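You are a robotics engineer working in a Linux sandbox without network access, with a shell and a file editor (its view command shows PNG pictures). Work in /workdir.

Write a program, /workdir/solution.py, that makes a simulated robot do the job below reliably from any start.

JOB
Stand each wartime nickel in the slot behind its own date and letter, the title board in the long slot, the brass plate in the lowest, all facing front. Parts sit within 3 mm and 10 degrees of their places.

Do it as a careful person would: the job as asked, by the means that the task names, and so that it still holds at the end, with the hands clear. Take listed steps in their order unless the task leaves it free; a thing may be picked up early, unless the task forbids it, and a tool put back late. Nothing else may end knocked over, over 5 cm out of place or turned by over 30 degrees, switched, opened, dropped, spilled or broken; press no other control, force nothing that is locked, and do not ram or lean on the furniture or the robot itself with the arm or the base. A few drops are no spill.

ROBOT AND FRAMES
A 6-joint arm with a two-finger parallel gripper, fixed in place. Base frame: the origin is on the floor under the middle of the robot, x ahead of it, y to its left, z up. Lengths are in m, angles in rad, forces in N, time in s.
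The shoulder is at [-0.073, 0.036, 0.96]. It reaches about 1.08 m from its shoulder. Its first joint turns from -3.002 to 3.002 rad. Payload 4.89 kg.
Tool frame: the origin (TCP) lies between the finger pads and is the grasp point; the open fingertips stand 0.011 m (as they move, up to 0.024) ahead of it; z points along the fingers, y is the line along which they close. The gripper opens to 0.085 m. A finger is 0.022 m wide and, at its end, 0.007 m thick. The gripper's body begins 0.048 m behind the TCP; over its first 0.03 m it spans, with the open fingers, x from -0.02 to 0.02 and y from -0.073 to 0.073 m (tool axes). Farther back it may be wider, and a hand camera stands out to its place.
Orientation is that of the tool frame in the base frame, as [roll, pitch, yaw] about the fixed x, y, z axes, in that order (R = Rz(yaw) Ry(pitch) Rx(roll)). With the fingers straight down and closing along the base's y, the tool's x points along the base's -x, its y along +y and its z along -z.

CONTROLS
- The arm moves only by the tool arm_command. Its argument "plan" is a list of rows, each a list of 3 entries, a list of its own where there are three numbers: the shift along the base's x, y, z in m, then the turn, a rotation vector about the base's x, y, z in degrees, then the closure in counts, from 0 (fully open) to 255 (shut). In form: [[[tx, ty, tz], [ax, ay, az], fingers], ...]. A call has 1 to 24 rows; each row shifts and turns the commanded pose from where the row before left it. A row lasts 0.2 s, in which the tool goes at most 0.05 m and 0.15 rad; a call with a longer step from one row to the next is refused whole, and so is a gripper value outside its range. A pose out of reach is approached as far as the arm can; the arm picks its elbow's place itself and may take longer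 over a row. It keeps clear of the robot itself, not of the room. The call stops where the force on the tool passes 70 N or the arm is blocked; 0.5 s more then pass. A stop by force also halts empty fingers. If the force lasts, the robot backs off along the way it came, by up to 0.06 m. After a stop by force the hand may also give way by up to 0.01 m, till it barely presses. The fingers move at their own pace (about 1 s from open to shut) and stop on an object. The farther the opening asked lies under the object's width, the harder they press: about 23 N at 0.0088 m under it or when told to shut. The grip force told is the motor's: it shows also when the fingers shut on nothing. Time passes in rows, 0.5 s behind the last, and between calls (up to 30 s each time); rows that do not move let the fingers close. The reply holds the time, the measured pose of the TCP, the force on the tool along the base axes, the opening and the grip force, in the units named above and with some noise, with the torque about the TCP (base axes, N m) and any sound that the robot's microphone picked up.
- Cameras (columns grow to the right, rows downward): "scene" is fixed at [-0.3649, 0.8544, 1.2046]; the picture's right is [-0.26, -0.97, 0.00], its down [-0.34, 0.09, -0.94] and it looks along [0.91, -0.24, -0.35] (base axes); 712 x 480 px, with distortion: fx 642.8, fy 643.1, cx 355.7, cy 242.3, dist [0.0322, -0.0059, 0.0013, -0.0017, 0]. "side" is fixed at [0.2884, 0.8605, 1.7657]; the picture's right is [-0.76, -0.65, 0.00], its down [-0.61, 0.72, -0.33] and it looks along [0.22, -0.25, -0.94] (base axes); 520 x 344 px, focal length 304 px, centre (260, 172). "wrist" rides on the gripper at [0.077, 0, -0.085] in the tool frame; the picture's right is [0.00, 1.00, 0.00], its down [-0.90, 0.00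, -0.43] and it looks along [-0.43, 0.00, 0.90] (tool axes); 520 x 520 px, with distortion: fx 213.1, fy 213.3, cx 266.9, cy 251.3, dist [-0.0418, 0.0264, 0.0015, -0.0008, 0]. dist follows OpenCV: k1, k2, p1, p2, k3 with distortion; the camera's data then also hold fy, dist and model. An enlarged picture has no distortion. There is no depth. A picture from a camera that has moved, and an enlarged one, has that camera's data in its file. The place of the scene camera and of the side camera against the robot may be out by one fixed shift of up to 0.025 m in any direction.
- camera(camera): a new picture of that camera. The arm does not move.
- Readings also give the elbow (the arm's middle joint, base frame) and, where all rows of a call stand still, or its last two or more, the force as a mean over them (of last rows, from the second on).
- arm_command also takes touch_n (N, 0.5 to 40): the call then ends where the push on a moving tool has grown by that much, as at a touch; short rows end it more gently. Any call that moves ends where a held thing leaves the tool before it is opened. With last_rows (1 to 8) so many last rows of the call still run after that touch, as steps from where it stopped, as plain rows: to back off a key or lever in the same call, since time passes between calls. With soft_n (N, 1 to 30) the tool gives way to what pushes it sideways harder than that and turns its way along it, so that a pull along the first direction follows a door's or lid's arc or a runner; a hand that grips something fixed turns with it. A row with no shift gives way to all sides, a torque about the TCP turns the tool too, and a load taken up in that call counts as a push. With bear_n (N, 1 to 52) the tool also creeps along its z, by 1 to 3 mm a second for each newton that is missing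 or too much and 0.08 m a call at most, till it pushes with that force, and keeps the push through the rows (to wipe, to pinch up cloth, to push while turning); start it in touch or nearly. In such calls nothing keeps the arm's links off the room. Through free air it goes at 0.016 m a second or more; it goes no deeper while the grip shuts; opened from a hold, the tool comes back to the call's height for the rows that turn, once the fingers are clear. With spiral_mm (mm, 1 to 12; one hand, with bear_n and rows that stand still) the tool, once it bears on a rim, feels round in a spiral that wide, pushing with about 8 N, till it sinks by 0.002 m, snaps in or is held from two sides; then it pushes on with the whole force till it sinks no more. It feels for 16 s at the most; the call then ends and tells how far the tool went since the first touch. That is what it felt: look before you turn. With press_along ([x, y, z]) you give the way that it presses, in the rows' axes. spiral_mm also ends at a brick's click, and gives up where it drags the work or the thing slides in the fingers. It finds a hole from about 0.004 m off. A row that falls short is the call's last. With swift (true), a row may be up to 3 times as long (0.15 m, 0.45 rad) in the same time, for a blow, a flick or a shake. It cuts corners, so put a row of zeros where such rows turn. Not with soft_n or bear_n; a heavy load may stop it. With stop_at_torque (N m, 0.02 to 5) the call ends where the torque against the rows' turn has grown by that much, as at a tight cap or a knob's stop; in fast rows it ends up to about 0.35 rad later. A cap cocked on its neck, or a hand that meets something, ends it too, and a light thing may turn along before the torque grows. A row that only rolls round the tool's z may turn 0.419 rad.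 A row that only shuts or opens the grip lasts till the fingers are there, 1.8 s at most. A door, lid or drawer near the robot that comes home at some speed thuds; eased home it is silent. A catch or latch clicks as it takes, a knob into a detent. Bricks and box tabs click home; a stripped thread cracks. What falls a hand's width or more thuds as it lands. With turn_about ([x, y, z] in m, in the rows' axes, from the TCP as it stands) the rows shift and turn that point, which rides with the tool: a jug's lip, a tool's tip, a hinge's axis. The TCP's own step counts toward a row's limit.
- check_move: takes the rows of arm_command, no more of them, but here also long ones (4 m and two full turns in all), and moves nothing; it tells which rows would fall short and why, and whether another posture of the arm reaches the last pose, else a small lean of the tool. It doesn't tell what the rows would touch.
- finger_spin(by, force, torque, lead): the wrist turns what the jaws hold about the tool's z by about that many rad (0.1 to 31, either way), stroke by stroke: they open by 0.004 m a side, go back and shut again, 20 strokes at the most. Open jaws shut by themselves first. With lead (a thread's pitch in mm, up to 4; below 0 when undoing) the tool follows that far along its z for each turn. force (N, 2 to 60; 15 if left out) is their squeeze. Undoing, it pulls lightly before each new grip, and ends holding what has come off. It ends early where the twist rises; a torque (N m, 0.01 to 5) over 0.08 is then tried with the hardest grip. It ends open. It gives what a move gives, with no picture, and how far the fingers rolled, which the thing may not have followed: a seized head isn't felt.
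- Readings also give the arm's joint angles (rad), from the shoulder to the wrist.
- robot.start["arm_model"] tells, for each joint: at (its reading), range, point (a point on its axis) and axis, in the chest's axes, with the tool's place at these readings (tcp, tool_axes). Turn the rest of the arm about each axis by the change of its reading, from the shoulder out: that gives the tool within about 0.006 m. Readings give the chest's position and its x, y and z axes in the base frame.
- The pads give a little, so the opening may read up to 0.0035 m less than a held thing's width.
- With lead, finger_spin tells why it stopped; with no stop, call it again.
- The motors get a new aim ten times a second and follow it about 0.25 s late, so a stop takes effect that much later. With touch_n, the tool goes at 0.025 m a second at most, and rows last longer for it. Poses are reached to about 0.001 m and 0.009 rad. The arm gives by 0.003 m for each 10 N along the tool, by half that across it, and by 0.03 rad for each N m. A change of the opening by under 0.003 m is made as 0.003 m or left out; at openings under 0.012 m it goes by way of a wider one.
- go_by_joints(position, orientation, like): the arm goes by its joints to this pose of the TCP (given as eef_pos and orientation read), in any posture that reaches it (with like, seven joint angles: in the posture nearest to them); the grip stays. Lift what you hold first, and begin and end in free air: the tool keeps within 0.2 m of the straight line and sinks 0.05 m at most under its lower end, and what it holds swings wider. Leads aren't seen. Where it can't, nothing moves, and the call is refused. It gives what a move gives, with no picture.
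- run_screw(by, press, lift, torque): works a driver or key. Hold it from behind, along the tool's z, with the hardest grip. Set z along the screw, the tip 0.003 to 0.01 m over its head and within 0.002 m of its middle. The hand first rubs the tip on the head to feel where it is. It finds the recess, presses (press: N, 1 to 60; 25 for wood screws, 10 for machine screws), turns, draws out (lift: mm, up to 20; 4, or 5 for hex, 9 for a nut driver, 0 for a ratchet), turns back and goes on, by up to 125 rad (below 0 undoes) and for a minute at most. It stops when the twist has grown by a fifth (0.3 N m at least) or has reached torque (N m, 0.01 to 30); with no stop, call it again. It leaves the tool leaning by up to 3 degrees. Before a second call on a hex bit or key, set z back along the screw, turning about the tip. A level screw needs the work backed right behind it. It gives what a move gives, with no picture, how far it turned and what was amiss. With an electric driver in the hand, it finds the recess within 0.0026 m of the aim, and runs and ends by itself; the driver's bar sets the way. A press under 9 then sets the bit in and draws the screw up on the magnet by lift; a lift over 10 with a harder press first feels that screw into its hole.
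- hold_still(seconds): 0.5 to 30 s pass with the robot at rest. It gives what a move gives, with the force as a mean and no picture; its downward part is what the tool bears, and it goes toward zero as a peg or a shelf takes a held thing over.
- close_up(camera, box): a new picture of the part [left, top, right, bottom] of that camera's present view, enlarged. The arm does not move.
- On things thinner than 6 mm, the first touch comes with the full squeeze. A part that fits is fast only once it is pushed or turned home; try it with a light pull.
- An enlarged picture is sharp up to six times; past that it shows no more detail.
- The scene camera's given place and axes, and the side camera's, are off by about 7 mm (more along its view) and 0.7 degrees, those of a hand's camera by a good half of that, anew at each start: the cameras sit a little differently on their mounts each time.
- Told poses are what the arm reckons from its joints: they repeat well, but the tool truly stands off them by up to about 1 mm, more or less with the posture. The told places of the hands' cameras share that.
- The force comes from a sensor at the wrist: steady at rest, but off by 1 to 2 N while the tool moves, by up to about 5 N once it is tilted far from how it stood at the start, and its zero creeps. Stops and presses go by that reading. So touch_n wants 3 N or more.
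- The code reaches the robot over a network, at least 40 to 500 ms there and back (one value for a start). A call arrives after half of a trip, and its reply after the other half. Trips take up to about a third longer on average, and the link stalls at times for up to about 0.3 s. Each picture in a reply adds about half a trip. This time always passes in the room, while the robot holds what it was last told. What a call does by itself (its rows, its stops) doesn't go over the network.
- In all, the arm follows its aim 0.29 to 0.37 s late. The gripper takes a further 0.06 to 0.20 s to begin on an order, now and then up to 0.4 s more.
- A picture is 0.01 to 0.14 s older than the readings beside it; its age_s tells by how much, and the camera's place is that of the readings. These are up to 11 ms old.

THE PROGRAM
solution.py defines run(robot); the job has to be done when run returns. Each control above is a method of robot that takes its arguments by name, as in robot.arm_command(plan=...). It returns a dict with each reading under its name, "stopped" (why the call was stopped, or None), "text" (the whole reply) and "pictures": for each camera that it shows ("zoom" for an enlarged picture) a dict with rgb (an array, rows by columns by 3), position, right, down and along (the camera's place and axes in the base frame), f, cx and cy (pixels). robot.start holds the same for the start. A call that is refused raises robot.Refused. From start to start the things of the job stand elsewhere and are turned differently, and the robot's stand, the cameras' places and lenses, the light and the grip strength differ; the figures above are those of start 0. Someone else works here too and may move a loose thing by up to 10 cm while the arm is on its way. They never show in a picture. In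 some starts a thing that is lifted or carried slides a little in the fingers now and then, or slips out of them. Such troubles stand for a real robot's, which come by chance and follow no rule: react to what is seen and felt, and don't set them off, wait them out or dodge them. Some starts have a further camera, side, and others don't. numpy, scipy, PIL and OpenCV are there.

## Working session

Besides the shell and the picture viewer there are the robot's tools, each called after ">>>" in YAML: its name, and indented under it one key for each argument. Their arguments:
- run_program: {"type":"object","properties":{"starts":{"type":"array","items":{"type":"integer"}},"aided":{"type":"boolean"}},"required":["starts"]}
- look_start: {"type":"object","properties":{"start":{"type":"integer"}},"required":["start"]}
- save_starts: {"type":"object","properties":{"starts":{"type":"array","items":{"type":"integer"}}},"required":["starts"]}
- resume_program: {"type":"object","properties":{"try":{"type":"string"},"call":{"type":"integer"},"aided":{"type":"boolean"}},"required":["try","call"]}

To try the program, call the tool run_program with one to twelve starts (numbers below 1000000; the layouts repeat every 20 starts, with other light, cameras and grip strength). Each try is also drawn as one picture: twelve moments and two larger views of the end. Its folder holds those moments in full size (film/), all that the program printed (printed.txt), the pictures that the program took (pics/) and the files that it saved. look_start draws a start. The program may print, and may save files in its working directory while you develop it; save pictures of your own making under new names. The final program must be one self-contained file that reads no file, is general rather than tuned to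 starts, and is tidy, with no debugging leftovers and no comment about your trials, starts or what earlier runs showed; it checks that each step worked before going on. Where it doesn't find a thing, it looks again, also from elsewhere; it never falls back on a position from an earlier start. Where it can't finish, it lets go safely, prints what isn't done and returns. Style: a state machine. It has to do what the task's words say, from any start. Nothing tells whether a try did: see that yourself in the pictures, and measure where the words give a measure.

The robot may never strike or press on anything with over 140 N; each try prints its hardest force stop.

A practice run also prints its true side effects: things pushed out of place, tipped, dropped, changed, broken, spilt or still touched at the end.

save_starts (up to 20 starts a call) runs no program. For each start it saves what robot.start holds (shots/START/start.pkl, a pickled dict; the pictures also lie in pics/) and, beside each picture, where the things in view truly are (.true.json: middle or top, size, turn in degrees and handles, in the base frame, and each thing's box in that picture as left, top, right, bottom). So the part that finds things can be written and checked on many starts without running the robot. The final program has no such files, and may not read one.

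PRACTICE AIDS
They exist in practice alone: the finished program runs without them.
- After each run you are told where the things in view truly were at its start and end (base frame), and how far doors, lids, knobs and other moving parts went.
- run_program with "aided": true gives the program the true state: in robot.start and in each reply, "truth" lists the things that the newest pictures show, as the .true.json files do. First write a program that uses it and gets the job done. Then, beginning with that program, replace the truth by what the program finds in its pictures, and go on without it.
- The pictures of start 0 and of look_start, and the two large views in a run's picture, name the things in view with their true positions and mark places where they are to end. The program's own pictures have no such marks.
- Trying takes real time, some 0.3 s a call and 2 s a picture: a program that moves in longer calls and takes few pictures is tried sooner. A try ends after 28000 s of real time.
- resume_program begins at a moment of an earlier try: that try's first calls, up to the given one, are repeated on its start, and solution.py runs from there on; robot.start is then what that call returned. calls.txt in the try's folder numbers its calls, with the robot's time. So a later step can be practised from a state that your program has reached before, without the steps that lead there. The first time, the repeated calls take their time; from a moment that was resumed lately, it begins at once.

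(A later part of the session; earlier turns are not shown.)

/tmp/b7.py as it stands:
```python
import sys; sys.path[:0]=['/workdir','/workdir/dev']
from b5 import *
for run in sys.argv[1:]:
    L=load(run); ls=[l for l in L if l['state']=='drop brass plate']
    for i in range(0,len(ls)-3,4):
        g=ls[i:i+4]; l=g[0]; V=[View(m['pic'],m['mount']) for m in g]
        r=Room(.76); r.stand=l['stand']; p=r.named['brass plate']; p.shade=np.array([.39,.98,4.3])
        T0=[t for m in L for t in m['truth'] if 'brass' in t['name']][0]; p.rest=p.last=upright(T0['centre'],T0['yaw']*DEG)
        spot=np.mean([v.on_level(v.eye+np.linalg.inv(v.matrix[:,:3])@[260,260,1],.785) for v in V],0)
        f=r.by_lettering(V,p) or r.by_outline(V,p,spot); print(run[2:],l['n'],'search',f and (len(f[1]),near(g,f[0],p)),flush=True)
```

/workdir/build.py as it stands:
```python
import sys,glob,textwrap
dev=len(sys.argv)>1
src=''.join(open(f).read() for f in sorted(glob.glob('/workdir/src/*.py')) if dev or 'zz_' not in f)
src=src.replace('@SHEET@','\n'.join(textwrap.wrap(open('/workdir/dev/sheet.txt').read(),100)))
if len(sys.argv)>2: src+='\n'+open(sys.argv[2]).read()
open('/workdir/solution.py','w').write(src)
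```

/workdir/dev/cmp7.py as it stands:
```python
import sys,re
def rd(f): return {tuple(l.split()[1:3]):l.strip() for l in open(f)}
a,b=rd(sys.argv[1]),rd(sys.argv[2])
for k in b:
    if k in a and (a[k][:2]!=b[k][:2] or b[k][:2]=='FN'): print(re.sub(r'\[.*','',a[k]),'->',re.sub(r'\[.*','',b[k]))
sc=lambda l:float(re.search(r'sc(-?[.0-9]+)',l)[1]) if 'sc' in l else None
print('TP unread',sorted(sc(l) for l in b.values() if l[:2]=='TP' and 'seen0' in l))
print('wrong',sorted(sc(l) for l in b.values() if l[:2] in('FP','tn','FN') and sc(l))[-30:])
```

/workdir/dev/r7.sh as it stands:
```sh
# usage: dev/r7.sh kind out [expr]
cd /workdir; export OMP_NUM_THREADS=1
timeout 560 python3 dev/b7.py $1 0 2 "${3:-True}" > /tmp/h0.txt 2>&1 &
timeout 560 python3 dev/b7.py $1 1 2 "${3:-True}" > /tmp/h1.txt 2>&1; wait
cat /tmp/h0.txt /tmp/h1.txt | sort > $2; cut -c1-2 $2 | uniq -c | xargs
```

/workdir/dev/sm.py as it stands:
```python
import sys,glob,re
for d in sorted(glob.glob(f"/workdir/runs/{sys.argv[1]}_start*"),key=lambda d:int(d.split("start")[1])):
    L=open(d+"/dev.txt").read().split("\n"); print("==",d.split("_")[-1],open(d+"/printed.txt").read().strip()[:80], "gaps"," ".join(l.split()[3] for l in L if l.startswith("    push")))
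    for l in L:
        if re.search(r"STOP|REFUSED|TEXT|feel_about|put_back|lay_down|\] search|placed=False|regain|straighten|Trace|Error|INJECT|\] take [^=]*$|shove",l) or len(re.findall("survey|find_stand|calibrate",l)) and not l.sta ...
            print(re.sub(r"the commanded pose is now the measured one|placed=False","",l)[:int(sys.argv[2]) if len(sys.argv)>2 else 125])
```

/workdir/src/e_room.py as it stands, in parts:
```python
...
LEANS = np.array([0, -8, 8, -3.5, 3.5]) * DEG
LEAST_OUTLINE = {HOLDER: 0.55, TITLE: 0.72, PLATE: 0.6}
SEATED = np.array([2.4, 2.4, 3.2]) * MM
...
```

```bash
cd /workdir; time bash dev/r7.sh b /tmp/b_3.txt; cut -c1-2 /tmp/b_0.txt | uniq -c | xargs; python3 dev/cmp7.py /tmp/b_0.txt /tmp/b_3.txt
```

```text
14 FN 8 FP 55 TP 166 tn
11 FN 8 FP 54 TP 137 tn
TP 12_5 751 off15 err2 seen2 sc0.63  4.3 -> FN 12_5 751 off15 err2 seen0 sc0.59  4.3
FN 18_60 1008 off66 err15 seen0 sc0.39  4.4 -> FN 18_60 1008 off66 err15 seen0 sc0.39  4.4
FN 18_60 1080 off17 err9 seen0 sc0.51  4.4 -> FN 18_60 1080 off17 err9 seen0 sc0.51  4.4
FN 18_60 514 off87 err96 seen0 sc0.41  4.4 -> FN 18_60 514 off87 err96 seen0 sc0.41  4.4
FN 18_60 550 off18 err8 seen0 sc0.49  4.4 -> FN 18_60 550 off18 err8 seen0 sc0.49  4.4
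FN 18_60 576 off75 err17 seen0 sc0.40  4.4 -> FN 18_60 576 off75 err17 seen0 sc0.40  4.4
FN 18_60 778 off77 err104 seen0 sc0.43  4.4 -> FN 18_60 778 off77 err104 seen0 sc0.43  4.4
FN 18_60 848 off9 err7 seen0 sc0.51  4.4 -> FN 18_60 848 off9 err7 seen0 sc0.51  4.4
FN 18_60 984 off62 err108 seen0 sc0.40  4.4 -> FN 18_60 984 off62 err108 seen0 sc0.40  4.4
FN 18_61 374 off8 err75 seen0 sc0.59  4.5 -> FN 18_61 374 off8 err75 seen0 sc0.59  4.5
FN 18_70 1034 off34 err21 seen0 sc0.33  4.3 -> FN 18_70 1034 off34 err21 seen0 sc0.33  4.3
FN 18_70 1060 off59 err1 seen0 sc0.46  4.3 -> FN 18_70 1060 off59 err1 seen0 sc0.46  4.3
tn 16_36 451 off596 err638 seen0 sc0.34  4.4 -> FP 16_36 451 off596 err600 seen0 sc0.60  4.4
FP 18_71 511 off5 err21 seen0 sc0.67  4.4 -> TP 18_71 511 off5 err3 seen0 sc0.68  4.4
TP unread [0.64, 0.68, 0.75, 0.81, 0.83, 0.84, 0.84, 0.86, 0.87, 0.92]
wrong [0.54, 0.54, 0.54, 0.54, 0.54, 0.55, 0.55, 0.55, 0.55, 0.55, 0.56, 0.56, 0.56, 0.56, 0.57, 0.57, 0.57, 0.57, 0.57, 0.57, 0.58, 0.59, 0.59, 0.6, 0.61, 0.63, 0.64, 0.65, 0.66, 0.7]
real	6m8.356s
user	11m41.118s
sys	0m2.372s
```

```bash
cd /workdir; grep FP /tmp/b_3.txt; grep "^TP" /tmp/b_3.txt | awk '{print $6,$7}' | sort | uniq -c | sort -k2,3 | awk '{printf "%s:%s:%s ",$2,$3,$1}'
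```

```text
FP 16_36 451 off596 err600 seen0 sc0.60  4.4
FP 16_36 512 off602 err651 seen0 sc0.61  4.4
FP 16_36 678 off687 err666 seen0 sc0.65  4.4
FP 16_36 688 off571 err644 seen0 sc0.63  4.4
FP 16_36 741 off657 err642 seen0 sc0.66  4.4
FP 16_36 858 off528 err603 seen0 sc0.64  4.4
FP 16_38 559 off798 err669 seen0 sc0.70  4.6
FP 18_60 1104 off19 err8 seen2 sc0.50  4.4
seen0:sc0.64:1 seen0:sc0.68:1 seen0:sc0.75:1 seen0:sc0.81:1 seen0:sc0.83:1 seen0:sc0.84:2 seen0:sc0.86:1 seen0:sc0.87:1 seen0:sc0.92:1 seen1:sc0.64:1 seen1:sc0.65:1 seen1:sc0.74:4 seen1:sc0.75:3 seen1:sc0.77:2 seen2:sc0.44:1 seen2:sc0.73:1 seen2:sc0.74:1 seen2:sc0.75:2 seen2:sc0.76:1 seen2:sc0.79:1 seen3:lettering:1 seen3:sc0.42:1 seen3:sc0.90:1 seen4:lettering:10 seen4:sc0.43:1 seen4:sc0.70:1 seen4:sc0.81:1 seen5:sc0.75:1 seen5:sc0.78:1 seen6:sc0.72:1 seen6:sc0.76:1 seen6:sc0.77:1 seen6:sc0.85:1 seen6:sc0.88:1 seen7:sc0.89:1 seen7:sc0.94:2 seen8:sc0.97:1 
```

```bash
cd /workdir; sed -i 's/PLATE: 0.6}/PLATE: 0.67}/' src/e_room.py; python3 build.py dev
```

```text
(no output)
```

>>> run_program:
  starts: [126,318,400,401,402,403,404,405,406,407,408,409]
  aided: true

```text
start 126: the program ran to its end; ended at 1154 s after 439 calls; force stops 0; side effects: none; picture: runs/028_start126/film.png
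truly, at the start (base frame, m): stepped coin stand middle [0.635, 0.682, 0.796], turned -155.0 degrees; wartime nickel holder middle [0.752, 0.46, 0.793], turned -56.0 degrees; wartime nickel holder middle [0.274, 0.791, 0.793], turned -47.0 degrees; wartime nickel holder middle [0.741, 0.356, 0.793], turned -56.0 degrees; wartime nickel holder middle [0.268, 0.894, 0.793], turned -47.0 degrees; wartime nickel holder middle [0.377, 0.777, 0.793], turned -47.0 degrees; wartime nickel holder middle [0.796, 0.393, 0.793], turned -56.0 degrees; wartime nickel holder middle [0.22, 0.849, 0.793], turned -47.0 degrees; wartime nickel holder middle [0.697, 0.423, 0.793], turned -56.0 degrees; wartime nickel holder middle [0.786, 0.29, 0.793], turned -56.0 degrees; wartime nickel holder middle [0.329, 0.732, 0.793], turned -47.0 degrees; wartime nickel holder middle [0.323, 0.836, 0.793], turned -47.0 degrees; title board middle [0.854, 0.432, 0.81], turned -56.0 degrees; brass plate middle [0.374, 0.883, 0.782], turned -47.0 degrees
truly, at the end (base frame, m): stepped coin stand middle [0.635, 0.682, 0.796], turned -155.0 degrees; wartime nickel holder middle [0.701, 0.764, 0.808], turned -155.0 degrees; wartime nickel holder middle [0.644, 0.737, 0.807], turned -155.0 degrees; wartime nickel holder middle [0.586, 0.711, 0.807], turned -155.0 degrees; wartime nickel holder middle [0.529, 0.684, 0.806], turned -155.0 degrees; wartime nickel holder middle [0.721, 0.72, 0.828], turned -155.0 degrees; wartime nickel holder middle [0.664, 0.694, 0.827], turned -155.0 degrees; wartime nickel holder middle [0.607, 0.667, 0.827], turned -155.0 degrees; wartime nickel holder middle [0.55, 0.64, 0.826], turned -155.0 degrees; wartime nickel holder middle [0.712, 0.664, 0.848],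 turned -155.0 degrees; wartime nickel holder middle [0.655, 0.637, 0.847], turned -155.0 degrees; wartime nickel holder middle [0.598, 0.61, 0.847], turned -155.0 degrees; title board middle [0.671, 0.605, 0.856], turned -155.0 degrees; brass plate middle [0.598, 0.762, 0.781], turned -155.0 degrees; first nickel board middle [0.323, 0.836, 0.768], turned -47.0 degrees; nickel middle [0.68, 0.945, 0.763], turned 40.0 degrees
All parts stand in their slots.

start 318: the program ran to its end; ended at 807 s after 395 calls; force stops 0; side effects: none; picture: runs/028_start318/film.png
truly, at the start (base frame, m): stepped coin stand middle [0.578, 0.55, 0.795], turned -44.0 degrees; wartime nickel holder middle [0.744, 0.409, 0.793], turned -49.0 degrees; wartime nickel holder middle [0.338, 0.719, 0.793], turned -52.0 degrees; wartime nickel holder middle [0.747, 0.305, 0.793], turned -49.0 degrees; wartime nickel holder middle [0.341, 0.822, 0.793], turned -52.0 degrees; wartime nickel holder middle [0.439, 0.696, 0.793], turned -52.0 degrees; wartime nickel holder middle [0.797, 0.349, 0.793], turned -49.0 degrees; wartime nickel holder middle [0.289, 0.781, 0.793], turned -52.0 degrees; wartime nickel holder middle [0.694, 0.366, 0.793], turned -49.0 degrees; wartime nickel holder middle [0.8, 0.245, 0.793], turned -49.0 degrees; wartime nickel holder middle [0.387, 0.656, 0.793], turned -52.0 degrees; wartime nickel holder middle [0.39, 0.759, 0.793], turned -52.0 degrees; title board middle [0.849, 0.395, 0.81], turned -49.0 degrees; brass plate middle [0.445, 0.803, 0.782], turned -52.0 degrees
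truly, at the end (base frame, m): stepped coin stand middle [0.578, 0.55, 0.795], turned -44.0 degrees; wartime nickel holder middle [0.478, 0.582, 0.806], turned -44.0 degrees; wartime nickel holder middle [0.523, 0.538, 0.806], turned -44.0 degrees; wartime nickel holder middle [0.568, 0.494, 0.806], turned -44.0 degrees; wartime nickel holder middle [0.613, 0.451, 0.806], turned -44.0 degrees; wartime nickel holder middle [0.512, 0.617, 0.826], turned -44.0 degrees; wartime nickel holder middle [0.557, 0.573, 0.826], turned -44.0 degrees; wartime nickel holder middle [0.601, 0.529, 0.826], turned -44.0 degrees; wartime nickel holder middle [0.646, 0.485, 0.826], turned -44.0 degrees; wartime nickel holder middle [0.567, 0.629, 0.846], turned -44.0 degrees; wartime nickel holder middle [0.612, 0.585, 0.846], turned -44.0 degrees; wartime nickel holder middle [0.657, 0.541, 0.846], turned -44.0 degrees; title board middle [0.638, 0.611, 0.854], turned -44.0 degrees; brass plate middle [0.516, 0.486, 0.78], turned -44.0 degrees; second nickel board middle [0.797, 0.349, 0.774], turned -49.0 degrees; first nickel board middle [0.391, 0.76, 0.768], turned -52.0 degrees
truly, parts that move: scale tare button slides from 0 (shut) to 2 (open) mm: -0 at the start, -0 to -0 on the way, -0 at the end
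All parts stand in their slots.

start 400: the program ran to its end; ended at 894 s after 426 calls; force stops 0; side effects: none; picture: runs/028_start400/film.png
truly, at the start (base frame, m): stepped coin stand middle [0.515, 0.667, 0.795], turned -49.0 degrees; wartime nickel holder middle [0.675, 0.543, 0.793], turned -43.0 degrees; wartime nickel holder middle [0.271, 0.825, 0.793], turned -44.0 degrees; wartime nickel holder middle [0.688, 0.44, 0.793], turned -43.0 degrees; wartime nickel holder middle [0.26, 0.928, 0.793], turned -44.0 degrees; wartime nickel holder middle [0.374, 0.816, 0.793], turned -44.0 degrees; wartime nickel holder middle [0.733, 0.488, 0.793], turned -43.0 degrees; wartime nickel holder middle [0.214, 0.881, 0.793], turned -44.0 degrees; wartime nickel holder middle [0.63, 0.495, 0.793], turned -43.0 degrees; wartime nickel holder middle [0.746, 0.385, 0.793], turned -43.0 degrees; wartime nickel holder middle [0.328, 0.769, 0.793], turned -44.0 degrees; wartime nickel holder middle [0.317, 0.872, 0.793], turned -44.0 degrees; title board middle [0.782, 0.539, 0.81], turned -43.0 degrees; brass plate middle [0.366, 0.922, 0.782], turned -44.0 degrees
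truly, at the end (base frame, m): stepped coin stand middle [0.515, 0.667, 0.795], turned -49.0 degrees; wartime nickel holder middle [0.418, 0.708, 0.806], turned -49.0 degrees; wartime nickel holder middle [0.459, 0.661, 0.806], turned -49.0 degrees; wartime nickel holder middle [0.5, 0.613, 0.806], turned -49.0 degrees; wartime nickel holder middle [0.542, 0.566, 0.806], turned -49.0 degrees; wartime nickel holder middle [0.455, 0.74, 0.826], turned -49.0 degrees; wartime nickel holder middle [0.495, 0.692, 0.826], turned -49.0 degrees; wartime nickel holder middle [0.537, 0.645, 0.826], turned -49.0 degrees; wartime nickel holder middle [0.578, 0.597, 0.826], turned -49.0 degrees; wartime nickel holder middle [0.511, 0.748, 0.846], turned -49.0 degrees; wartime nickel holder middle [0.553, 0.7, 0.846], turned -49.0 degrees; wartime nickel holder middle [0.594, 0.652, 0.846], turned -50.0 degrees; title board middle [0.58, 0.724, 0.854], turned -49.0 degrees; brass plate middle [0.449, 0.609, 0.78], turned -49.0 degrees; first nickel board middle [0.318, 0.873, 0.768], turned -45.0 degrees; second nickel board middle [0.735, 0.489, 0.774], turned -44.0 degrees
All parts stand in their slots.

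start 401: the program ran to its end; ended at 1114 s after 471 calls; force stops 0; side effects: none; picture: runs/028_start401/film.png
truly, at the start (base frame, m): stepped coin stand middle [0.541, 0.603, 0.795], turned -50.0 degrees; wartime nickel holder middle [0.682, 0.411, 0.793], turned -47.0 degrees; wartime nickel holder middle [0.277, 0.751, 0.793], turned -33.0 degrees; wartime nickel holder middle [0.688, 0.308, 0.793], turned -47.0 degrees; wartime nickel holder middle [0.245, 0.85, 0.793], turned -33.0 degrees; wartime nickel holder middle [0.38, 0.763, 0.793], turned -33.0 degrees; wartime nickel holder middle [0.737, 0.353, 0.793], turned -47.0 degrees; wartime nickel holder middle [0.209, 0.794, 0.793], turned -33.0 degrees; wartime nickel holder middle [0.634, 0.366, 0.793], turned -47.0 degrees; wartime nickel holder middle [0.743, 0.249, 0.793], turned -47.0 degrees; wartime nickel holder middle [0.344, 0.708, 0.793], turned -33.0 degrees; wartime nickel holder middle [0.312, 0.806, 0.793], turned -33.0 degrees; title board middle [0.788, 0.4, 0.81], turned -47.0 degrees; brass plate middle [0.35, 0.865, 0.782], turned -33.0 degrees; second nickel board middle [0.738, 0.354, 0.774], turned -47.0 degrees
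truly, at the end (base frame, m): stepped coin stand middle [0.541, 0.604, 0.795], turned -50.0 degrees; wartime nickel holder middle [0.445, 0.646, 0.806], turned -49.0 degrees; wartime nickel holder middle [0.485, 0.598, 0.806], turned -50.0 degrees; wartime nickel holder middle [0.526, 0.55, 0.806], turned -50.0 degrees; wartime nickel holder middle [0.567, 0.501, 0.806], turned -50.0 degrees; wartime nickel holder middle [0.481, 0.677, 0.826], turned -50.0 degrees; wartime nickel holder middle [0.522, 0.629, 0.826], turned -50.0 degrees; wartime nickel holder middle [0.563, 0.581, 0.826], turned -50.0 degrees; wartime nickel holder middle [0.603, 0.533, 0.826], turned -50.0 degrees; wartime nickel holder middle [0.539, 0.683, 0.846], turned -49.0 degrees; wartime nickel holder middle [0.579, 0.636, 0.846], turned -49.0 degrees; wartime nickel holder middle [0.62, 0.588, 0.846], turned -50.0 degrees; title board middle [0.607, 0.659, 0.854], turned -50.0 degrees; brass plate middle [0.474, 0.547, 0.78], turned -50.0 degrees; first nickel board middle [0.312, 0.806, 0.768], turned -33.0 degrees; second nickel board middle [0.736, 0.352, 0.774], turned -47.0 degrees
All parts stand in their slots.

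start 402: the program ran to its end; ended at 756 s after 362 calls; force stops 0; side effects: none; picture: runs/028_start402/film.png
truly, at the start (base frame, m): stepped coin stand middle [0.534, 0.633, 0.795], turned -42.0 degrees; wartime nickel holder middle [0.722, 0.465, 0.793], turned -37.0 degrees; wartime nickel holder middle [0.31, 0.8, 0.793], turned -39.0 degrees; wartime nickel holder middle [0.746, 0.364, 0.793], turned -37.0 degrees; wartime nickel holder middle [0.29, 0.902, 0.793], turned -39.0 degrees; wartime nickel holder middle [0.414, 0.8, 0.793], turned -39.0 degrees; wartime nickel holder middle [0.786, 0.417, 0.793], turned -37.0 degrees; wartime nickel holder middle [0.248, 0.851, 0.793], turned -39.0 degrees; wartime nickel holder middle [0.682, 0.412, 0.793], turned -37.0 degrees; wartime nickel holder middle [0.81, 0.316, 0.793], turned -37.0 degrees; wartime nickel holder middle [0.372, 0.749, 0.793], turned -39.0 degrees; wartime nickel holder middle [0.352, 0.851, 0.793], turned -39.0 degrees; title board middle [0.828, 0.473, 0.81], turned -37.0 degrees; brass plate middle [0.396, 0.905, 0.782], turned -39.0 degrees
truly, at the end (base frame, m): stepped coin stand middle [0.534, 0.633, 0.795], turned -42.0 degrees; wartime nickel holder middle [0.434, 0.662, 0.806], turned -42.0 degrees; wartime nickel holder middle [0.48, 0.619, 0.806], turned -42.0 degrees; wartime nickel holder middle [0.527, 0.577, 0.806], turned -42.0 degrees; wartime nickel holder middle [0.573, 0.535, 0.806], turned -42.0 degrees; wartime nickel holder middle [0.466, 0.697, 0.826], turned -42.0 degrees; wartime nickel holder middle [0.512, 0.655, 0.826], turned -42.0 degrees; wartime nickel holder middle [0.559, 0.613, 0.826], turned -42.0 degrees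; wartime nickel holder middle [0.606, 0.57, 0.826], turned -42.0 degrees; wartime nickel holder middle [0.521, 0.712, 0.846], turned -42.0 degrees; wartime nickel holder middle [0.567, 0.67, 0.846], turned -42.0 degrees; wartime nickel holder middle [0.615, 0.627, 0.846], turned -42.0 degrees; title board middle [0.592, 0.697, 0.854], turned -42.0 degrees; brass plate middle [0.475, 0.567, 0.78], turned -42.0 degrees; first nickel board middle [0.353, 0.853, 0.768], turned -39.0 degrees; second nickel board middle [0.787, 0.419, 0.774], turned -37.0 degrees
All parts stand in their slots.

start 403: the program ran to its end; ended at 963 s after 402 calls; force stops 0; side effects: none; picture: runs/028_start403/film.png
truly, at the start (base frame, m): stepped coin stand middle [0.679, 0.639, 0.796], turned -147.0 degrees; wartime nickel holder middle [0.759, 0.451, 0.793], turned -47.0 degrees; wartime nickel holder middle [0.307, 0.785, 0.793], turned -48.0 degrees; wartime nickel holder middle [0.765, 0.348, 0.793], turned -47.0 degrees; wartime nickel holder middle [0.303, 0.889, 0.793], turned -48.0 degrees; wartime nickel holder middle [0.41, 0.77, 0.793], turned -48.0 degrees; wartime nickel holder middle [0.813, 0.393, 0.793], turned -47.0 degrees; wartime nickel holder middle [0.254, 0.845, 0.793], turned -48.0 degrees; wartime nickel holder middle [0.71, 0.407, 0.793], turned -47.0 degrees; wartime nickel holder middle [0.819, 0.289, 0.793], turned -47.0 degrees; wartime nickel holder middle [0.361, 0.726, 0.793], turned -48.0 degrees; wartime nickel holder middle [0.356, 0.829, 0.793], turned -48.0 degrees; title board middle [0.865, 0.44, 0.81], turned -47.0 degrees; brass plate middle [0.408, 0.876, 0.782], turned -48.0 degrees
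truly, at the end (base frame, m): stepped coin stand middle [0.679, 0.639, 0.796], turned -147.0 degrees; wartime nickel holder middle [0.732, 0.73, 0.808], turned -147.0 degrees; wartime nickel holder middle [0.679, 0.695, 0.807], turned -147.0 degrees; wartime nickel holder middle [0.627, 0.66, 0.807], turned -147.0 degrees; wartime nickel holder middle [0.574, 0.626, 0.806], turned -147.0 degrees; wartime nickel holder middle [0.758, 0.689, 0.828], turned -147.0 degrees; wartime nickel holder middle [0.705, 0.655, 0.827], turned -147.0 degrees; wartime nickel holder middle [0.653, 0.62, 0.827], turned -147.0 degrees; wartime nickel holder middle [0.6, 0.586, 0.826], turned -147.0 degrees; wartime nickel holder middle [0.758, 0.632, 0.848], turned -147.0 degrees; wartime nickel holder middle [0.705, 0.597, 0.847], turned -147.0 degrees; wartime nickel holder middle [0.652, 0.563, 0.847], turned -147.0 degrees; title board middle [0.725, 0.567, 0.856], turned -147.0 degrees; brass plate middle [0.63, 0.713, 0.781], turned -147.0 degrees; first nickel board middle [0.358, 0.831, 0.768], turned -48.0 degrees; nickel middle [0.696, 0.928, 0.763], turned 33.0 degrees
All parts stand in their slots.

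start 404: the program ran to its end; ended at 770 s after 385 calls; force stops 0; side effects: none; picture: runs/028_start404/film.png
truly, at the start (base frame, m): stepped coin stand middle [0.487, 0.62, 0.795], turned -52.0 degrees; wartime nickel holder middle [0.654, 0.463, 0.793], turned -42.0 degrees; wartime nickel holder middle [0.237, 0.825, 0.793], turned -51.0 degrees; wartime nickel holder middle [0.669, 0.361, 0.793], turned -42.0 degrees; wartime nickel holder middle [0.238, 0.929, 0.793], turned -51.0 degrees; wartime nickel holder middle [0.339, 0.805, 0.793], turned -51.0 degrees; wartime nickel holder middle [0.713, 0.41, 0.793], turned -42.0 degrees; wartime nickel holder middle [0.187, 0.887, 0.793], turned -51.0 degrees; wartime nickel holder middle [0.609, 0.414, 0.793], turned -42.0 degrees; wartime nickel holder middle [0.728, 0.307, 0.793], turned -42.0 degrees; wartime nickel holder middle [0.288, 0.763, 0.793], turned -51.0 degrees; wartime nickel holder middle [0.289, 0.867, 0.793], turned -51.0 degrees; title board middle [0.76, 0.462, 0.81], turned -42.0 degrees; brass plate middle [0.343, 0.911, 0.782], turned -51.0 degrees; second nickel board middle [0.714, 0.411, 0.774], turned -42.0 degrees
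truly, at the end (base frame, m): stepped coin stand middle [0.487, 0.62, 0.795], turned -52.0 degrees; wartime nickel holder middle [0.392, 0.666, 0.806], turned -52.0 degrees; wartime nickel holder middle [0.431, 0.616, 0.806], turned -52.0 degrees; wartime nickel holder middle [0.47, 0.567, 0.806], turned -52.0 degrees; wartime nickel holder middle [0.508, 0.518, 0.806], turned -52.0 degrees; wartime nickel holder middle [0.43, 0.695, 0.826], turned -52.0 degrees; wartime nickel holder middle [0.469, 0.646, 0.826], turned -52.0 degrees; wartime nickel holder middle [0.508, 0.596, 0.826], turned -52.0 degrees; wartime nickel holder middle [0.546, 0.547, 0.826], turned -52.0 degrees; wartime nickel holder middle [0.487, 0.7, 0.846], turned -52.0 degrees; wartime nickel holder middle [0.526, 0.651, 0.846], turned -52.0 degrees; wartime nickel holder middle [0.565, 0.601, 0.846], turned -52.0 degrees; title board middle [0.554, 0.673, 0.854], turned -52.0 degrees; brass plate middle [0.417, 0.566, 0.78], turned -52.0 degrees; first nickel board middle [0.29, 0.868, 0.768], turned -51.0 degrees; second nickel board middle [0.714, 0.411, 0.774], turned -42.0 degrees
All parts stand in their slots.

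start 405: the program ran to its end; ended at 794 s after 362 calls; force stops 0; side effects: none; picture: runs/028_start405/film.png
truly, at the start (base frame, m): stepped coin stand middle [0.441, 0.602, 0.795], turned -46.0 degrees; wartime nickel holder middle [0.639, 0.436, 0.793], turned -56.0 degrees; wartime nickel holder middle [0.216, 0.763, 0.793], turned -44.0 degrees; wartime nickel holder middle [0.63, 0.332, 0.793], turned -56.0 degrees; wartime nickel holder middle [0.205, 0.867, 0.793], turned -44.0 degrees; wartime nickel holder middle [0.319, 0.755, 0.793], turned -44.0 degrees; wartime nickel holder middle [0.684, 0.37, 0.793], turned -56.0 degrees; wartime nickel holder middle [0.159, 0.819, 0.793], turned -44.0 degrees; wartime nickel holder middle [0.584, 0.398, 0.793], turned -56.0 degrees; wartime nickel holder middle [0.675, 0.266, 0.793], turned -56.0 degrees; wartime nickel holder middle [0.273, 0.707, 0.793], turned -44.0 degrees; wartime nickel holder middle [0.262, 0.811, 0.793], turned -44.0 degrees; title board middle [0.742, 0.409, 0.81], turned -56.0 degrees; brass plate middle [0.311, 0.861, 0.782], turned -44.0 degrees
truly, at the end (base frame, m): stepped coin stand middle [0.441, 0.601, 0.795], turned -46.0 degrees; wartime nickel holder middle [0.342, 0.638, 0.806], turned -46.0 degrees; wartime nickel holder middle [0.386, 0.592, 0.806], turned -46.0 degrees; wartime nickel holder middle [0.429, 0.546, 0.806], turned -46.0 degrees; wartime nickel holder middle [0.472, 0.501, 0.806], turned -46.0 degrees; wartime nickel holder middle [0.377, 0.671, 0.826], turned -46.0 degrees; wartime nickel holder middle [0.42, 0.626, 0.826], turned -46.0 degrees; wartime nickel holder middle [0.463, 0.58, 0.826], turned -46.0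 degrees; wartime nickel holder middle [0.507, 0.534, 0.826], turned -46.0 degrees; wartime nickel holder middle [0.433, 0.682, 0.846], turned -46.0 degrees; wartime nickel holder middle [0.477, 0.636, 0.846], turned -46.0 degrees; wartime nickel holder middle [0.52, 0.59, 0.846], turned -46.0 degrees; title board middle [0.503, 0.661, 0.854], turned -46.0 degrees; brass plate middle [0.377, 0.541, 0.78], turned -46.0 degrees; first nickel board middle [0.259, 0.808, 0.768], turned -44.0 degrees; second nickel board middle [0.681, 0.368, 0.774], turned -55.0 degrees
All parts stand in their slots.

start 406: the program ran to its end; ended at 995 s after 388 calls; force stops 0; side effects: none; picture: runs/028_start406/film.png
truly, at the start (base frame, m): stepped coin stand middle [0.635, 0.682, 0.796], turned -155.0 degrees; wartime nickel holder middle [0.752, 0.46, 0.793], turned -56.0 degrees; wartime nickel holder middle [0.274, 0.791, 0.793], turned -47.0 degrees; wartime nickel holder middle [0.741, 0.356, 0.793], turned -56.0 degrees; wartime nickel holder middle [0.268, 0.894, 0.793], turned -47.0 degrees; wartime nickel holder middle [0.377, 0.777, 0.793], turned -47.0 degrees; wartime nickel holder middle [0.796, 0.393, 0.793], turned -56.0 degrees; wartime nickel holder middle [0.22, 0.849, 0.793], turned -47.0 degrees; wartime nickel holder middle [0.697, 0.423, 0.793], turned -56.0 degrees; wartime nickel holder middle [0.786, 0.29, 0.793], turned -56.0 degrees; wartime nickel holder middle [0.329, 0.732, 0.793], turned -47.0 degrees; wartime nickel holder middle [0.323, 0.836, 0.793], turned -47.0 degrees; title board middle [0.854, 0.432, 0.81], turned -56.0 degrees; brass plate middle [0.374, 0.883, 0.782], turned -47.0 degrees
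truly, at the end (base frame, m): stepped coin stand middle [0.635, 0.682, 0.796], turned -155.0 degrees; wartime nickel holder middle [0.701, 0.764, 0.808], turned -155.0 degrees; wartime nickel holder middle [0.644, 0.737, 0.807], turned -155.0 degrees; wartime nickel holder middle [0.587, 0.71, 0.807], turned -155.0 degrees; wartime nickel holder middle [0.53, 0.684, 0.806], turned -155.0 degrees; wartime nickel holder middle [0.721, 0.72, 0.828], turned -155.0 degrees; wartime nickel holder middle [0.664, 0.693, 0.827], turned -155.0 degrees; wartime nickel holder middle [0.607, 0.667, 0.827], turned -155.0 degrees; wartime nickel holder middle [0.55, 0.64, 0.826], turned -155.0 degrees; wartime nickel holder middle [0.713, 0.663, 0.848], turned -155.0 degrees; wartime nickel holder middle [0.656, 0.637, 0.847], turned -155.0 degrees; wartime nickel holder middle [0.599, 0.61, 0.847], turned -155.0 degrees; title board middle [0.671, 0.604, 0.856], turned -155.0 degrees; brass plate middle [0.598, 0.762, 0.781], turned -155.0 degrees; first nickel board middle [0.323, 0.835, 0.768], turned -47.0 degrees; nickel middle [0.68, 0.945, 0.763], turned 40.0 degrees
All parts stand in their slots.

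start 407: the program ran to its end; ended at 838 s after 368 calls; force stops 0; side effects: none; picture: runs/028_start407/film.png
truly, at the start (base frame, m): stepped coin stand middle [0.478, 0.596, 0.795], turned -42.0 degrees; wartime nickel holder middle [0.615, 0.413, 0.793], turned -41.0 degrees; wartime nickel holder middle [0.213, 0.763, 0.793], turned -46.0 degrees; wartime nickel holder middle [0.632, 0.311, 0.793], turned -41.0 degrees; wartime nickel holder middle [0.204, 0.867, 0.793], turned -46.0 degrees; wartime nickel holder middle [0.316, 0.752, 0.793], turned -46.0 degrees; wartime nickel holder middle [0.675, 0.361, 0.793], turned -41.0 degrees; wartime nickel holder middle [0.157, 0.821, 0.793], turned -46.0 degrees; wartime nickel holder middle [0.572, 0.363, 0.793], turned -41.0 degrees; wartime nickel holder middle [0.693, 0.259, 0.793], turned -41.0 degrees; wartime nickel holder middle [0.269, 0.706, 0.793], turned -46.0 degrees; wartime nickel holder middle [0.26, 0.81, 0.793], turned -46.0 degrees; title board middle [0.721, 0.414, 0.81], turned -41.0 degrees; brass plate middle [0.31, 0.859, 0.782], turned -46.0 degrees; second nickel board middle [0.677, 0.362, 0.774], turned -41.0 degrees
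truly, at the end (base frame, m): stepped coin stand middle [0.478, 0.596, 0.795], turned -42.0 degrees; wartime nickel holder middle [0.377, 0.624, 0.806], turned -42.0 degrees; wartime nickel holder middle [0.424, 0.582, 0.806], turned -42.0 degrees; wartime nickel holder middle [0.471, 0.541, 0.806], turned -42.0 degrees; wartime nickel holder middle [0.518, 0.499, 0.806], turned -42.0 degrees; wartime nickel holder middle [0.408, 0.66, 0.826], turned -42.0 degrees; wartime nickel holder middle [0.456, 0.618, 0.826], turned -42.0 degrees; wartime nickel holder middle [0.502, 0.576, 0.826], turned -42.0 degrees; wartime nickel holder middle [0.55, 0.534, 0.826], turned -42.0 degrees; wartime nickel holder middle [0.464, 0.675, 0.846], turned -42.0 degrees; wartime nickel holder middle [0.511, 0.633, 0.846], turned -42.0 degrees; wartime nickel holder middle [0.558, 0.591, 0.846], turned -41.0 degrees; title board middle [0.535, 0.66, 0.854], turned -42.0 degrees; brass plate middle [0.419, 0.53, 0.78], turned -42.0 degrees; second nickel board middle [0.676, 0.362, 0.774], turned -41.0 degrees; first nickel board middle [0.261, 0.81, 0.768], turned -46.0 degrees
All parts stand in their slots.

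start 408: the program ran to its end; ended at 765 s after 360 calls; force stops 0; side effects: none; picture: runs/028_start408/film.png
truly, at the start (base frame, m): stepped coin stand middle [0.568, 0.569, 0.795], turned -41.0 degrees; wartime nickel holder middle [0.726, 0.402, 0.793], turned -47.0 degrees; wartime nickel holder middle [0.305, 0.744, 0.793], turned -56.0 degrees; wartime nickel holder middle [0.731, 0.298, 0.793], turned -47.0 degrees; wartime nickel holder middle [0.315, 0.848, 0.793], turned -56.0 degrees; wartime nickel holder middle [0.405, 0.715, 0.793], turned -56.0 degrees; wartime nickel holder middle [0.78, 0.343, 0.793], turned -47.0 degrees; wartime nickel holder middle [0.26, 0.811, 0.793], turned -56.0 degrees; wartime nickel holder middle [0.677, 0.357, 0.793], turned -47.0 degrees; wartime nickel holder middle [0.785, 0.239, 0.793], turned -47.0 degrees; wartime nickel holder middle [0.35, 0.678, 0.793], turned -56.0 degrees; wartime nickel holder middle [0.36, 0.782, 0.793], turned -56.0 degrees; title board middle [0.831, 0.39, 0.81], turned -47.0 degrees; brass plate middle [0.418, 0.821, 0.782], turned -56.0 degrees
truly, at the end (base frame, m): stepped coin stand middle [0.568, 0.569, 0.795], turned -41.0 degrees; wartime nickel holder middle [0.466, 0.597, 0.806], turned -41.0 degrees; wartime nickel holder middle [0.514, 0.555, 0.806], turned -41.0 degrees; wartime nickel holder middle [0.562, 0.514, 0.806], turned -41.0 degrees; wartime nickel holder middle [0.609, 0.473, 0.806], turned -41.0 degrees; wartime nickel holder middle [0.498, 0.633, 0.826], turned -41.0 degrees; wartime nickel holder middle [0.546, 0.592, 0.826], turned -41.0 degrees; wartime nickel holder middle [0.593, 0.55, 0.826], turned -41.0 degrees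; wartime nickel holder middle [0.64, 0.509, 0.826], turned -41.0 degrees; wartime nickel holder middle [0.554, 0.648, 0.846], turned -41.0 degrees; wartime nickel holder middle [0.601, 0.607, 0.846], turned -41.0 degrees; wartime nickel holder middle [0.649, 0.566, 0.846], turned -41.0 degrees; title board middle [0.624, 0.634, 0.854], turned -41.0 degrees; brass plate middle [0.51, 0.503, 0.78], turned -41.0 degrees; second nickel board middle [0.781, 0.344, 0.774], turned -47.0 degrees; first nickel board middle [0.362, 0.783, 0.768], turned -56.0 degrees
All parts stand in their slots.

start 409: the program ran to its end; ended at 853 s after 424 calls; force stops 0; side effects: none; picture: runs/028_start409/film.png
truly, at the start (base frame, m): stepped coin stand middle [0.469, 0.517, 0.795], turned -44.0 degrees; wartime nickel holder middle [0.627, 0.371, 0.793], turned -55.0 degrees; wartime nickel holder middle [0.186, 0.734, 0.793], turned -55.0 degrees; wartime nickel holder middle [0.618, 0.268, 0.793], turned -55.0 degrees; wartime nickel holder middle [0.194, 0.838, 0.793], turned -55.0 degrees; wartime nickel holder middle [0.286, 0.707, 0.793], turned -55.0 degrees; wartime nickel holder middle [0.672, 0.305, 0.793], turned -55.0 degrees; wartime nickel holder middle [0.14, 0.8, 0.793], turned -55.0 degrees; wartime nickel holder middle [0.572, 0.334, 0.793], turned -55.0 degrees; wartime nickel holder middle [0.663, 0.202, 0.793], turned -55.0 degrees; wartime nickel holder middle [0.232, 0.669, 0.793], turned -55.0 degrees; wartime nickel holder middle [0.24, 0.772, 0.793], turned -55.0 degrees; title board middle [0.73, 0.345, 0.81], turned -55.0 degrees; brass plate middle [0.297, 0.812, 0.782], turned -55.0 degrees
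truly, at the end (base frame, m): stepped coin stand middle [0.469, 0.517, 0.795], turned -44.0 degrees; wartime nickel holder middle [0.368, 0.549, 0.806], turned -44.0 degrees; wartime nickel holder middle [0.414, 0.506, 0.806], turned -44.0 degrees; wartime nickel holder middle [0.459, 0.462, 0.806], turned -44.0 degrees; wartime nickel holder middle [0.505, 0.419, 0.806], turned -44.0 degrees; wartime nickel holder middle [0.401, 0.584, 0.826], turned -44.0 degrees; wartime nickel holder middle [0.447, 0.541, 0.826], turned -44.0 degrees; wartime nickel holder middle [0.492, 0.497, 0.826], turned -44.0 degrees; wartime nickel holder middle [0.538, 0.454, 0.826], turned -44.0 degrees; wartime nickel holder middle [0.457, 0.597, 0.846], turned -44.0 degrees; wartime nickel holder middle [0.503, 0.554, 0.846], turned -44.0 degrees; wartime nickel holder middle [0.549, 0.51, 0.846], turned -44.0 degrees; title board middle [0.528, 0.58, 0.854], turned -44.0 degrees; brass plate middle [0.408, 0.454, 0.78], turned -44.0 degrees; second nickel board middle [0.67, 0.304, 0.774], turned -56.0 degrees; first nickel board middle [0.239, 0.772, 0.768], turned -55.0 degrees
truly, parts that move: coin case lid turns from 0 (shut) to 105 (open) degrees: -0 at the start, -0 to -0 on the way, -0 at the end; scale tare button slides from 0 (shut) to 2 (open) mm: -0 at the start, -0 to -0 on the way, -0 at the end
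All parts stand in their slots.
```

```bash
cd /workdir; cp -r src old/src_v8; python3 dev/sm.py 028 135 | cut -c1-170
```

```text
== start126 All parts stand in their slots. gaps 0.8 0.1 0.9 0.6 0.6 0.4 0.3 0.7 5.8 0.6 5.3 8.9 8.8 26.9 8.7 0.3
[26-41 t133 c10.7] survey  missing []
[381-392 t1037 c0.1] feel_about title board 
    noted brass plate  seen2 at[600.5 763.6 774.2] up0.07 err[-2.4  0.2 -7.1] yaw0.9 tilt7/1
== start318 All parts stand in their slots. gaps 0.0 -0.1 20.9 28.5 27.9 19.4 -0.5 -0.5 -0.2 -0.0 -0.7 -0.7 -0.4 -0.3 -1.0 -0.5
[103-116 t251 c0.1] feel_about 1945 S 
== start400 All parts stand in their slots. gaps -0.7 -0.1 -0.6 -0.6 0.0 0.0 -0.8 3.2 -0.5 7.5 7.4 16.5 7.5 -0.5 3.5 3.6 21.6 2.7 4.6 4.5 12.4 4.6
[283-292 t622 c0.1] feel_about 1944 D 
[356-371 t782 c0.2] feel_about title board 
[405-416 t879 c0.1] feel_about brass plate 
== start401 All parts stand in their slots. gaps 0.1 -0.5 -0.2 -0.7 -0.6 -0.4 -0.6 -0.8 0.1 4.8 -0.7 2.9 -0.0
   STOP 57 sight_slot stopped in row 12: the held thing left the tool;  [639.3 473.7 963. ] [-0.1, -0.8, -1.0]
   TEXT 57 heard: thud
    noted 1945 P  seen0 at[690.1 346.1 775.9] up-0.99 err[-0.6 -0.4 -1.9] yaw-0.1 tilt100/101
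[57-84 t208 c9.2] search 1945 P 
    noted 1945 P  seen0 at[690.3 346.2 776.4] up-0.98 err[-0.7  0.  -1.8] yaw-1.0 tilt101/101
[109-118 t300 c2.7] search 1945 P 
[131-138 t360 c0.1] lay_down 1945 P 
    noted 1945 P  seen0 at[742.2 247.8 780. ] up-1.00 err[-0.7 -0.  -0.4] yaw-0.1 tilt87/90
[138-150 t397 c3.0] search 1945 P 
[164-171 t459 c0.1] lay_down 1945 P 
    noted 1945 P  seen1 at[360.9 732.1 793.3] up0.01 err[-0.4  0.8  0.3] yaw-0.1 tilt0/0
[171-179 t473 c3.4] search 1945 P 
== start402 All parts stand in their slots. gaps -0.2 -0.4 -0.3 -0.7 -0.4 -0.5 -0.9 -0.0 -0.2 -0.6 -0.7 5.8 5.5 23.5 3.6 -0.3
[316-325 t686 c0.1] feel_about title board 
== start403 All parts stand in their slots. gaps 0.6 0.6 0.7 0.5 0.5 0.4 0.5 0.5 0.4 0.6 0.7 0.0 0.4
== start404 All parts stand in their slots. gaps -0.0 0.1 -0.5 0.1 -0.4 -0.3 12.1 12.6 16.1 6.8 -0.1 0.0 -0.1 -0.3 0.1 1.0
[213-227 t459 c0.1] feel_about 1943 D 
== start405 All parts stand in their slots. gaps -0.7 -0.4 -0.0 -0.6 -0.7 -0.7 -1.0 -0.6 -0.4 -0.4 -0.7 0.1 -0.6
[331-333 t730 c0.9] survey brass plate missing []
== start406 All parts stand in their slots. gaps 0.3 2.7 0.6 0.4 0.5 1.1 1.0 0.4 4.9 5.0 0.4 -0.3 0.7
== start407 All parts stand in their slots. gaps -0.3 -0.6 -0.3 -0.1 -0.0 -0.6 -0.7 -0.6 -0.2 -0.4 -0.7 0.3 -0.4
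== start408 All parts stand in their slots. gaps -0.3 -0.2 -0.5 -0.6 -0.4 5.5 3.7 -0.3 -0.3 -0.7 -0.5 0.3 -0.1
== start409 All parts stand in their slots. gaps 0.2 -0.7 -0.7 2.0 -0.6 -0.8 -0.3 -0.3 -0.3 0.1 -0.9 -0.9 8.9 8.8 8.4 0.1
   STOP 343 sight_slot stopped in row 7: the held thing left the tool;  [329.3 758.9 953.7] [0.1, 0.1, 0.1]
   TEXT 343 heard: thud
    noted brass plate  seen4 at[300.8 800.1 788.4] up0.05 err[ 1.1 -2.1  1.1] yaw-1.0 tilt8/8
[343-352 t710 c2.4] search brass plate 
   STOP 367 sight_slot stopped in row 5: the held thing left the tool;  [299.6 803.3 950.6] [-0.2, -0.8, -0.7]
    noted brass plate  seen4 at[295.3 808.6 787. ] up0.08 err[ 0.9 -1.4  0.8] yaw-0.9 tilt8/7
[367-375 t751 c3.0] search brass plate 
[403-414 t837 c0.1] feel_about brass plate 
```

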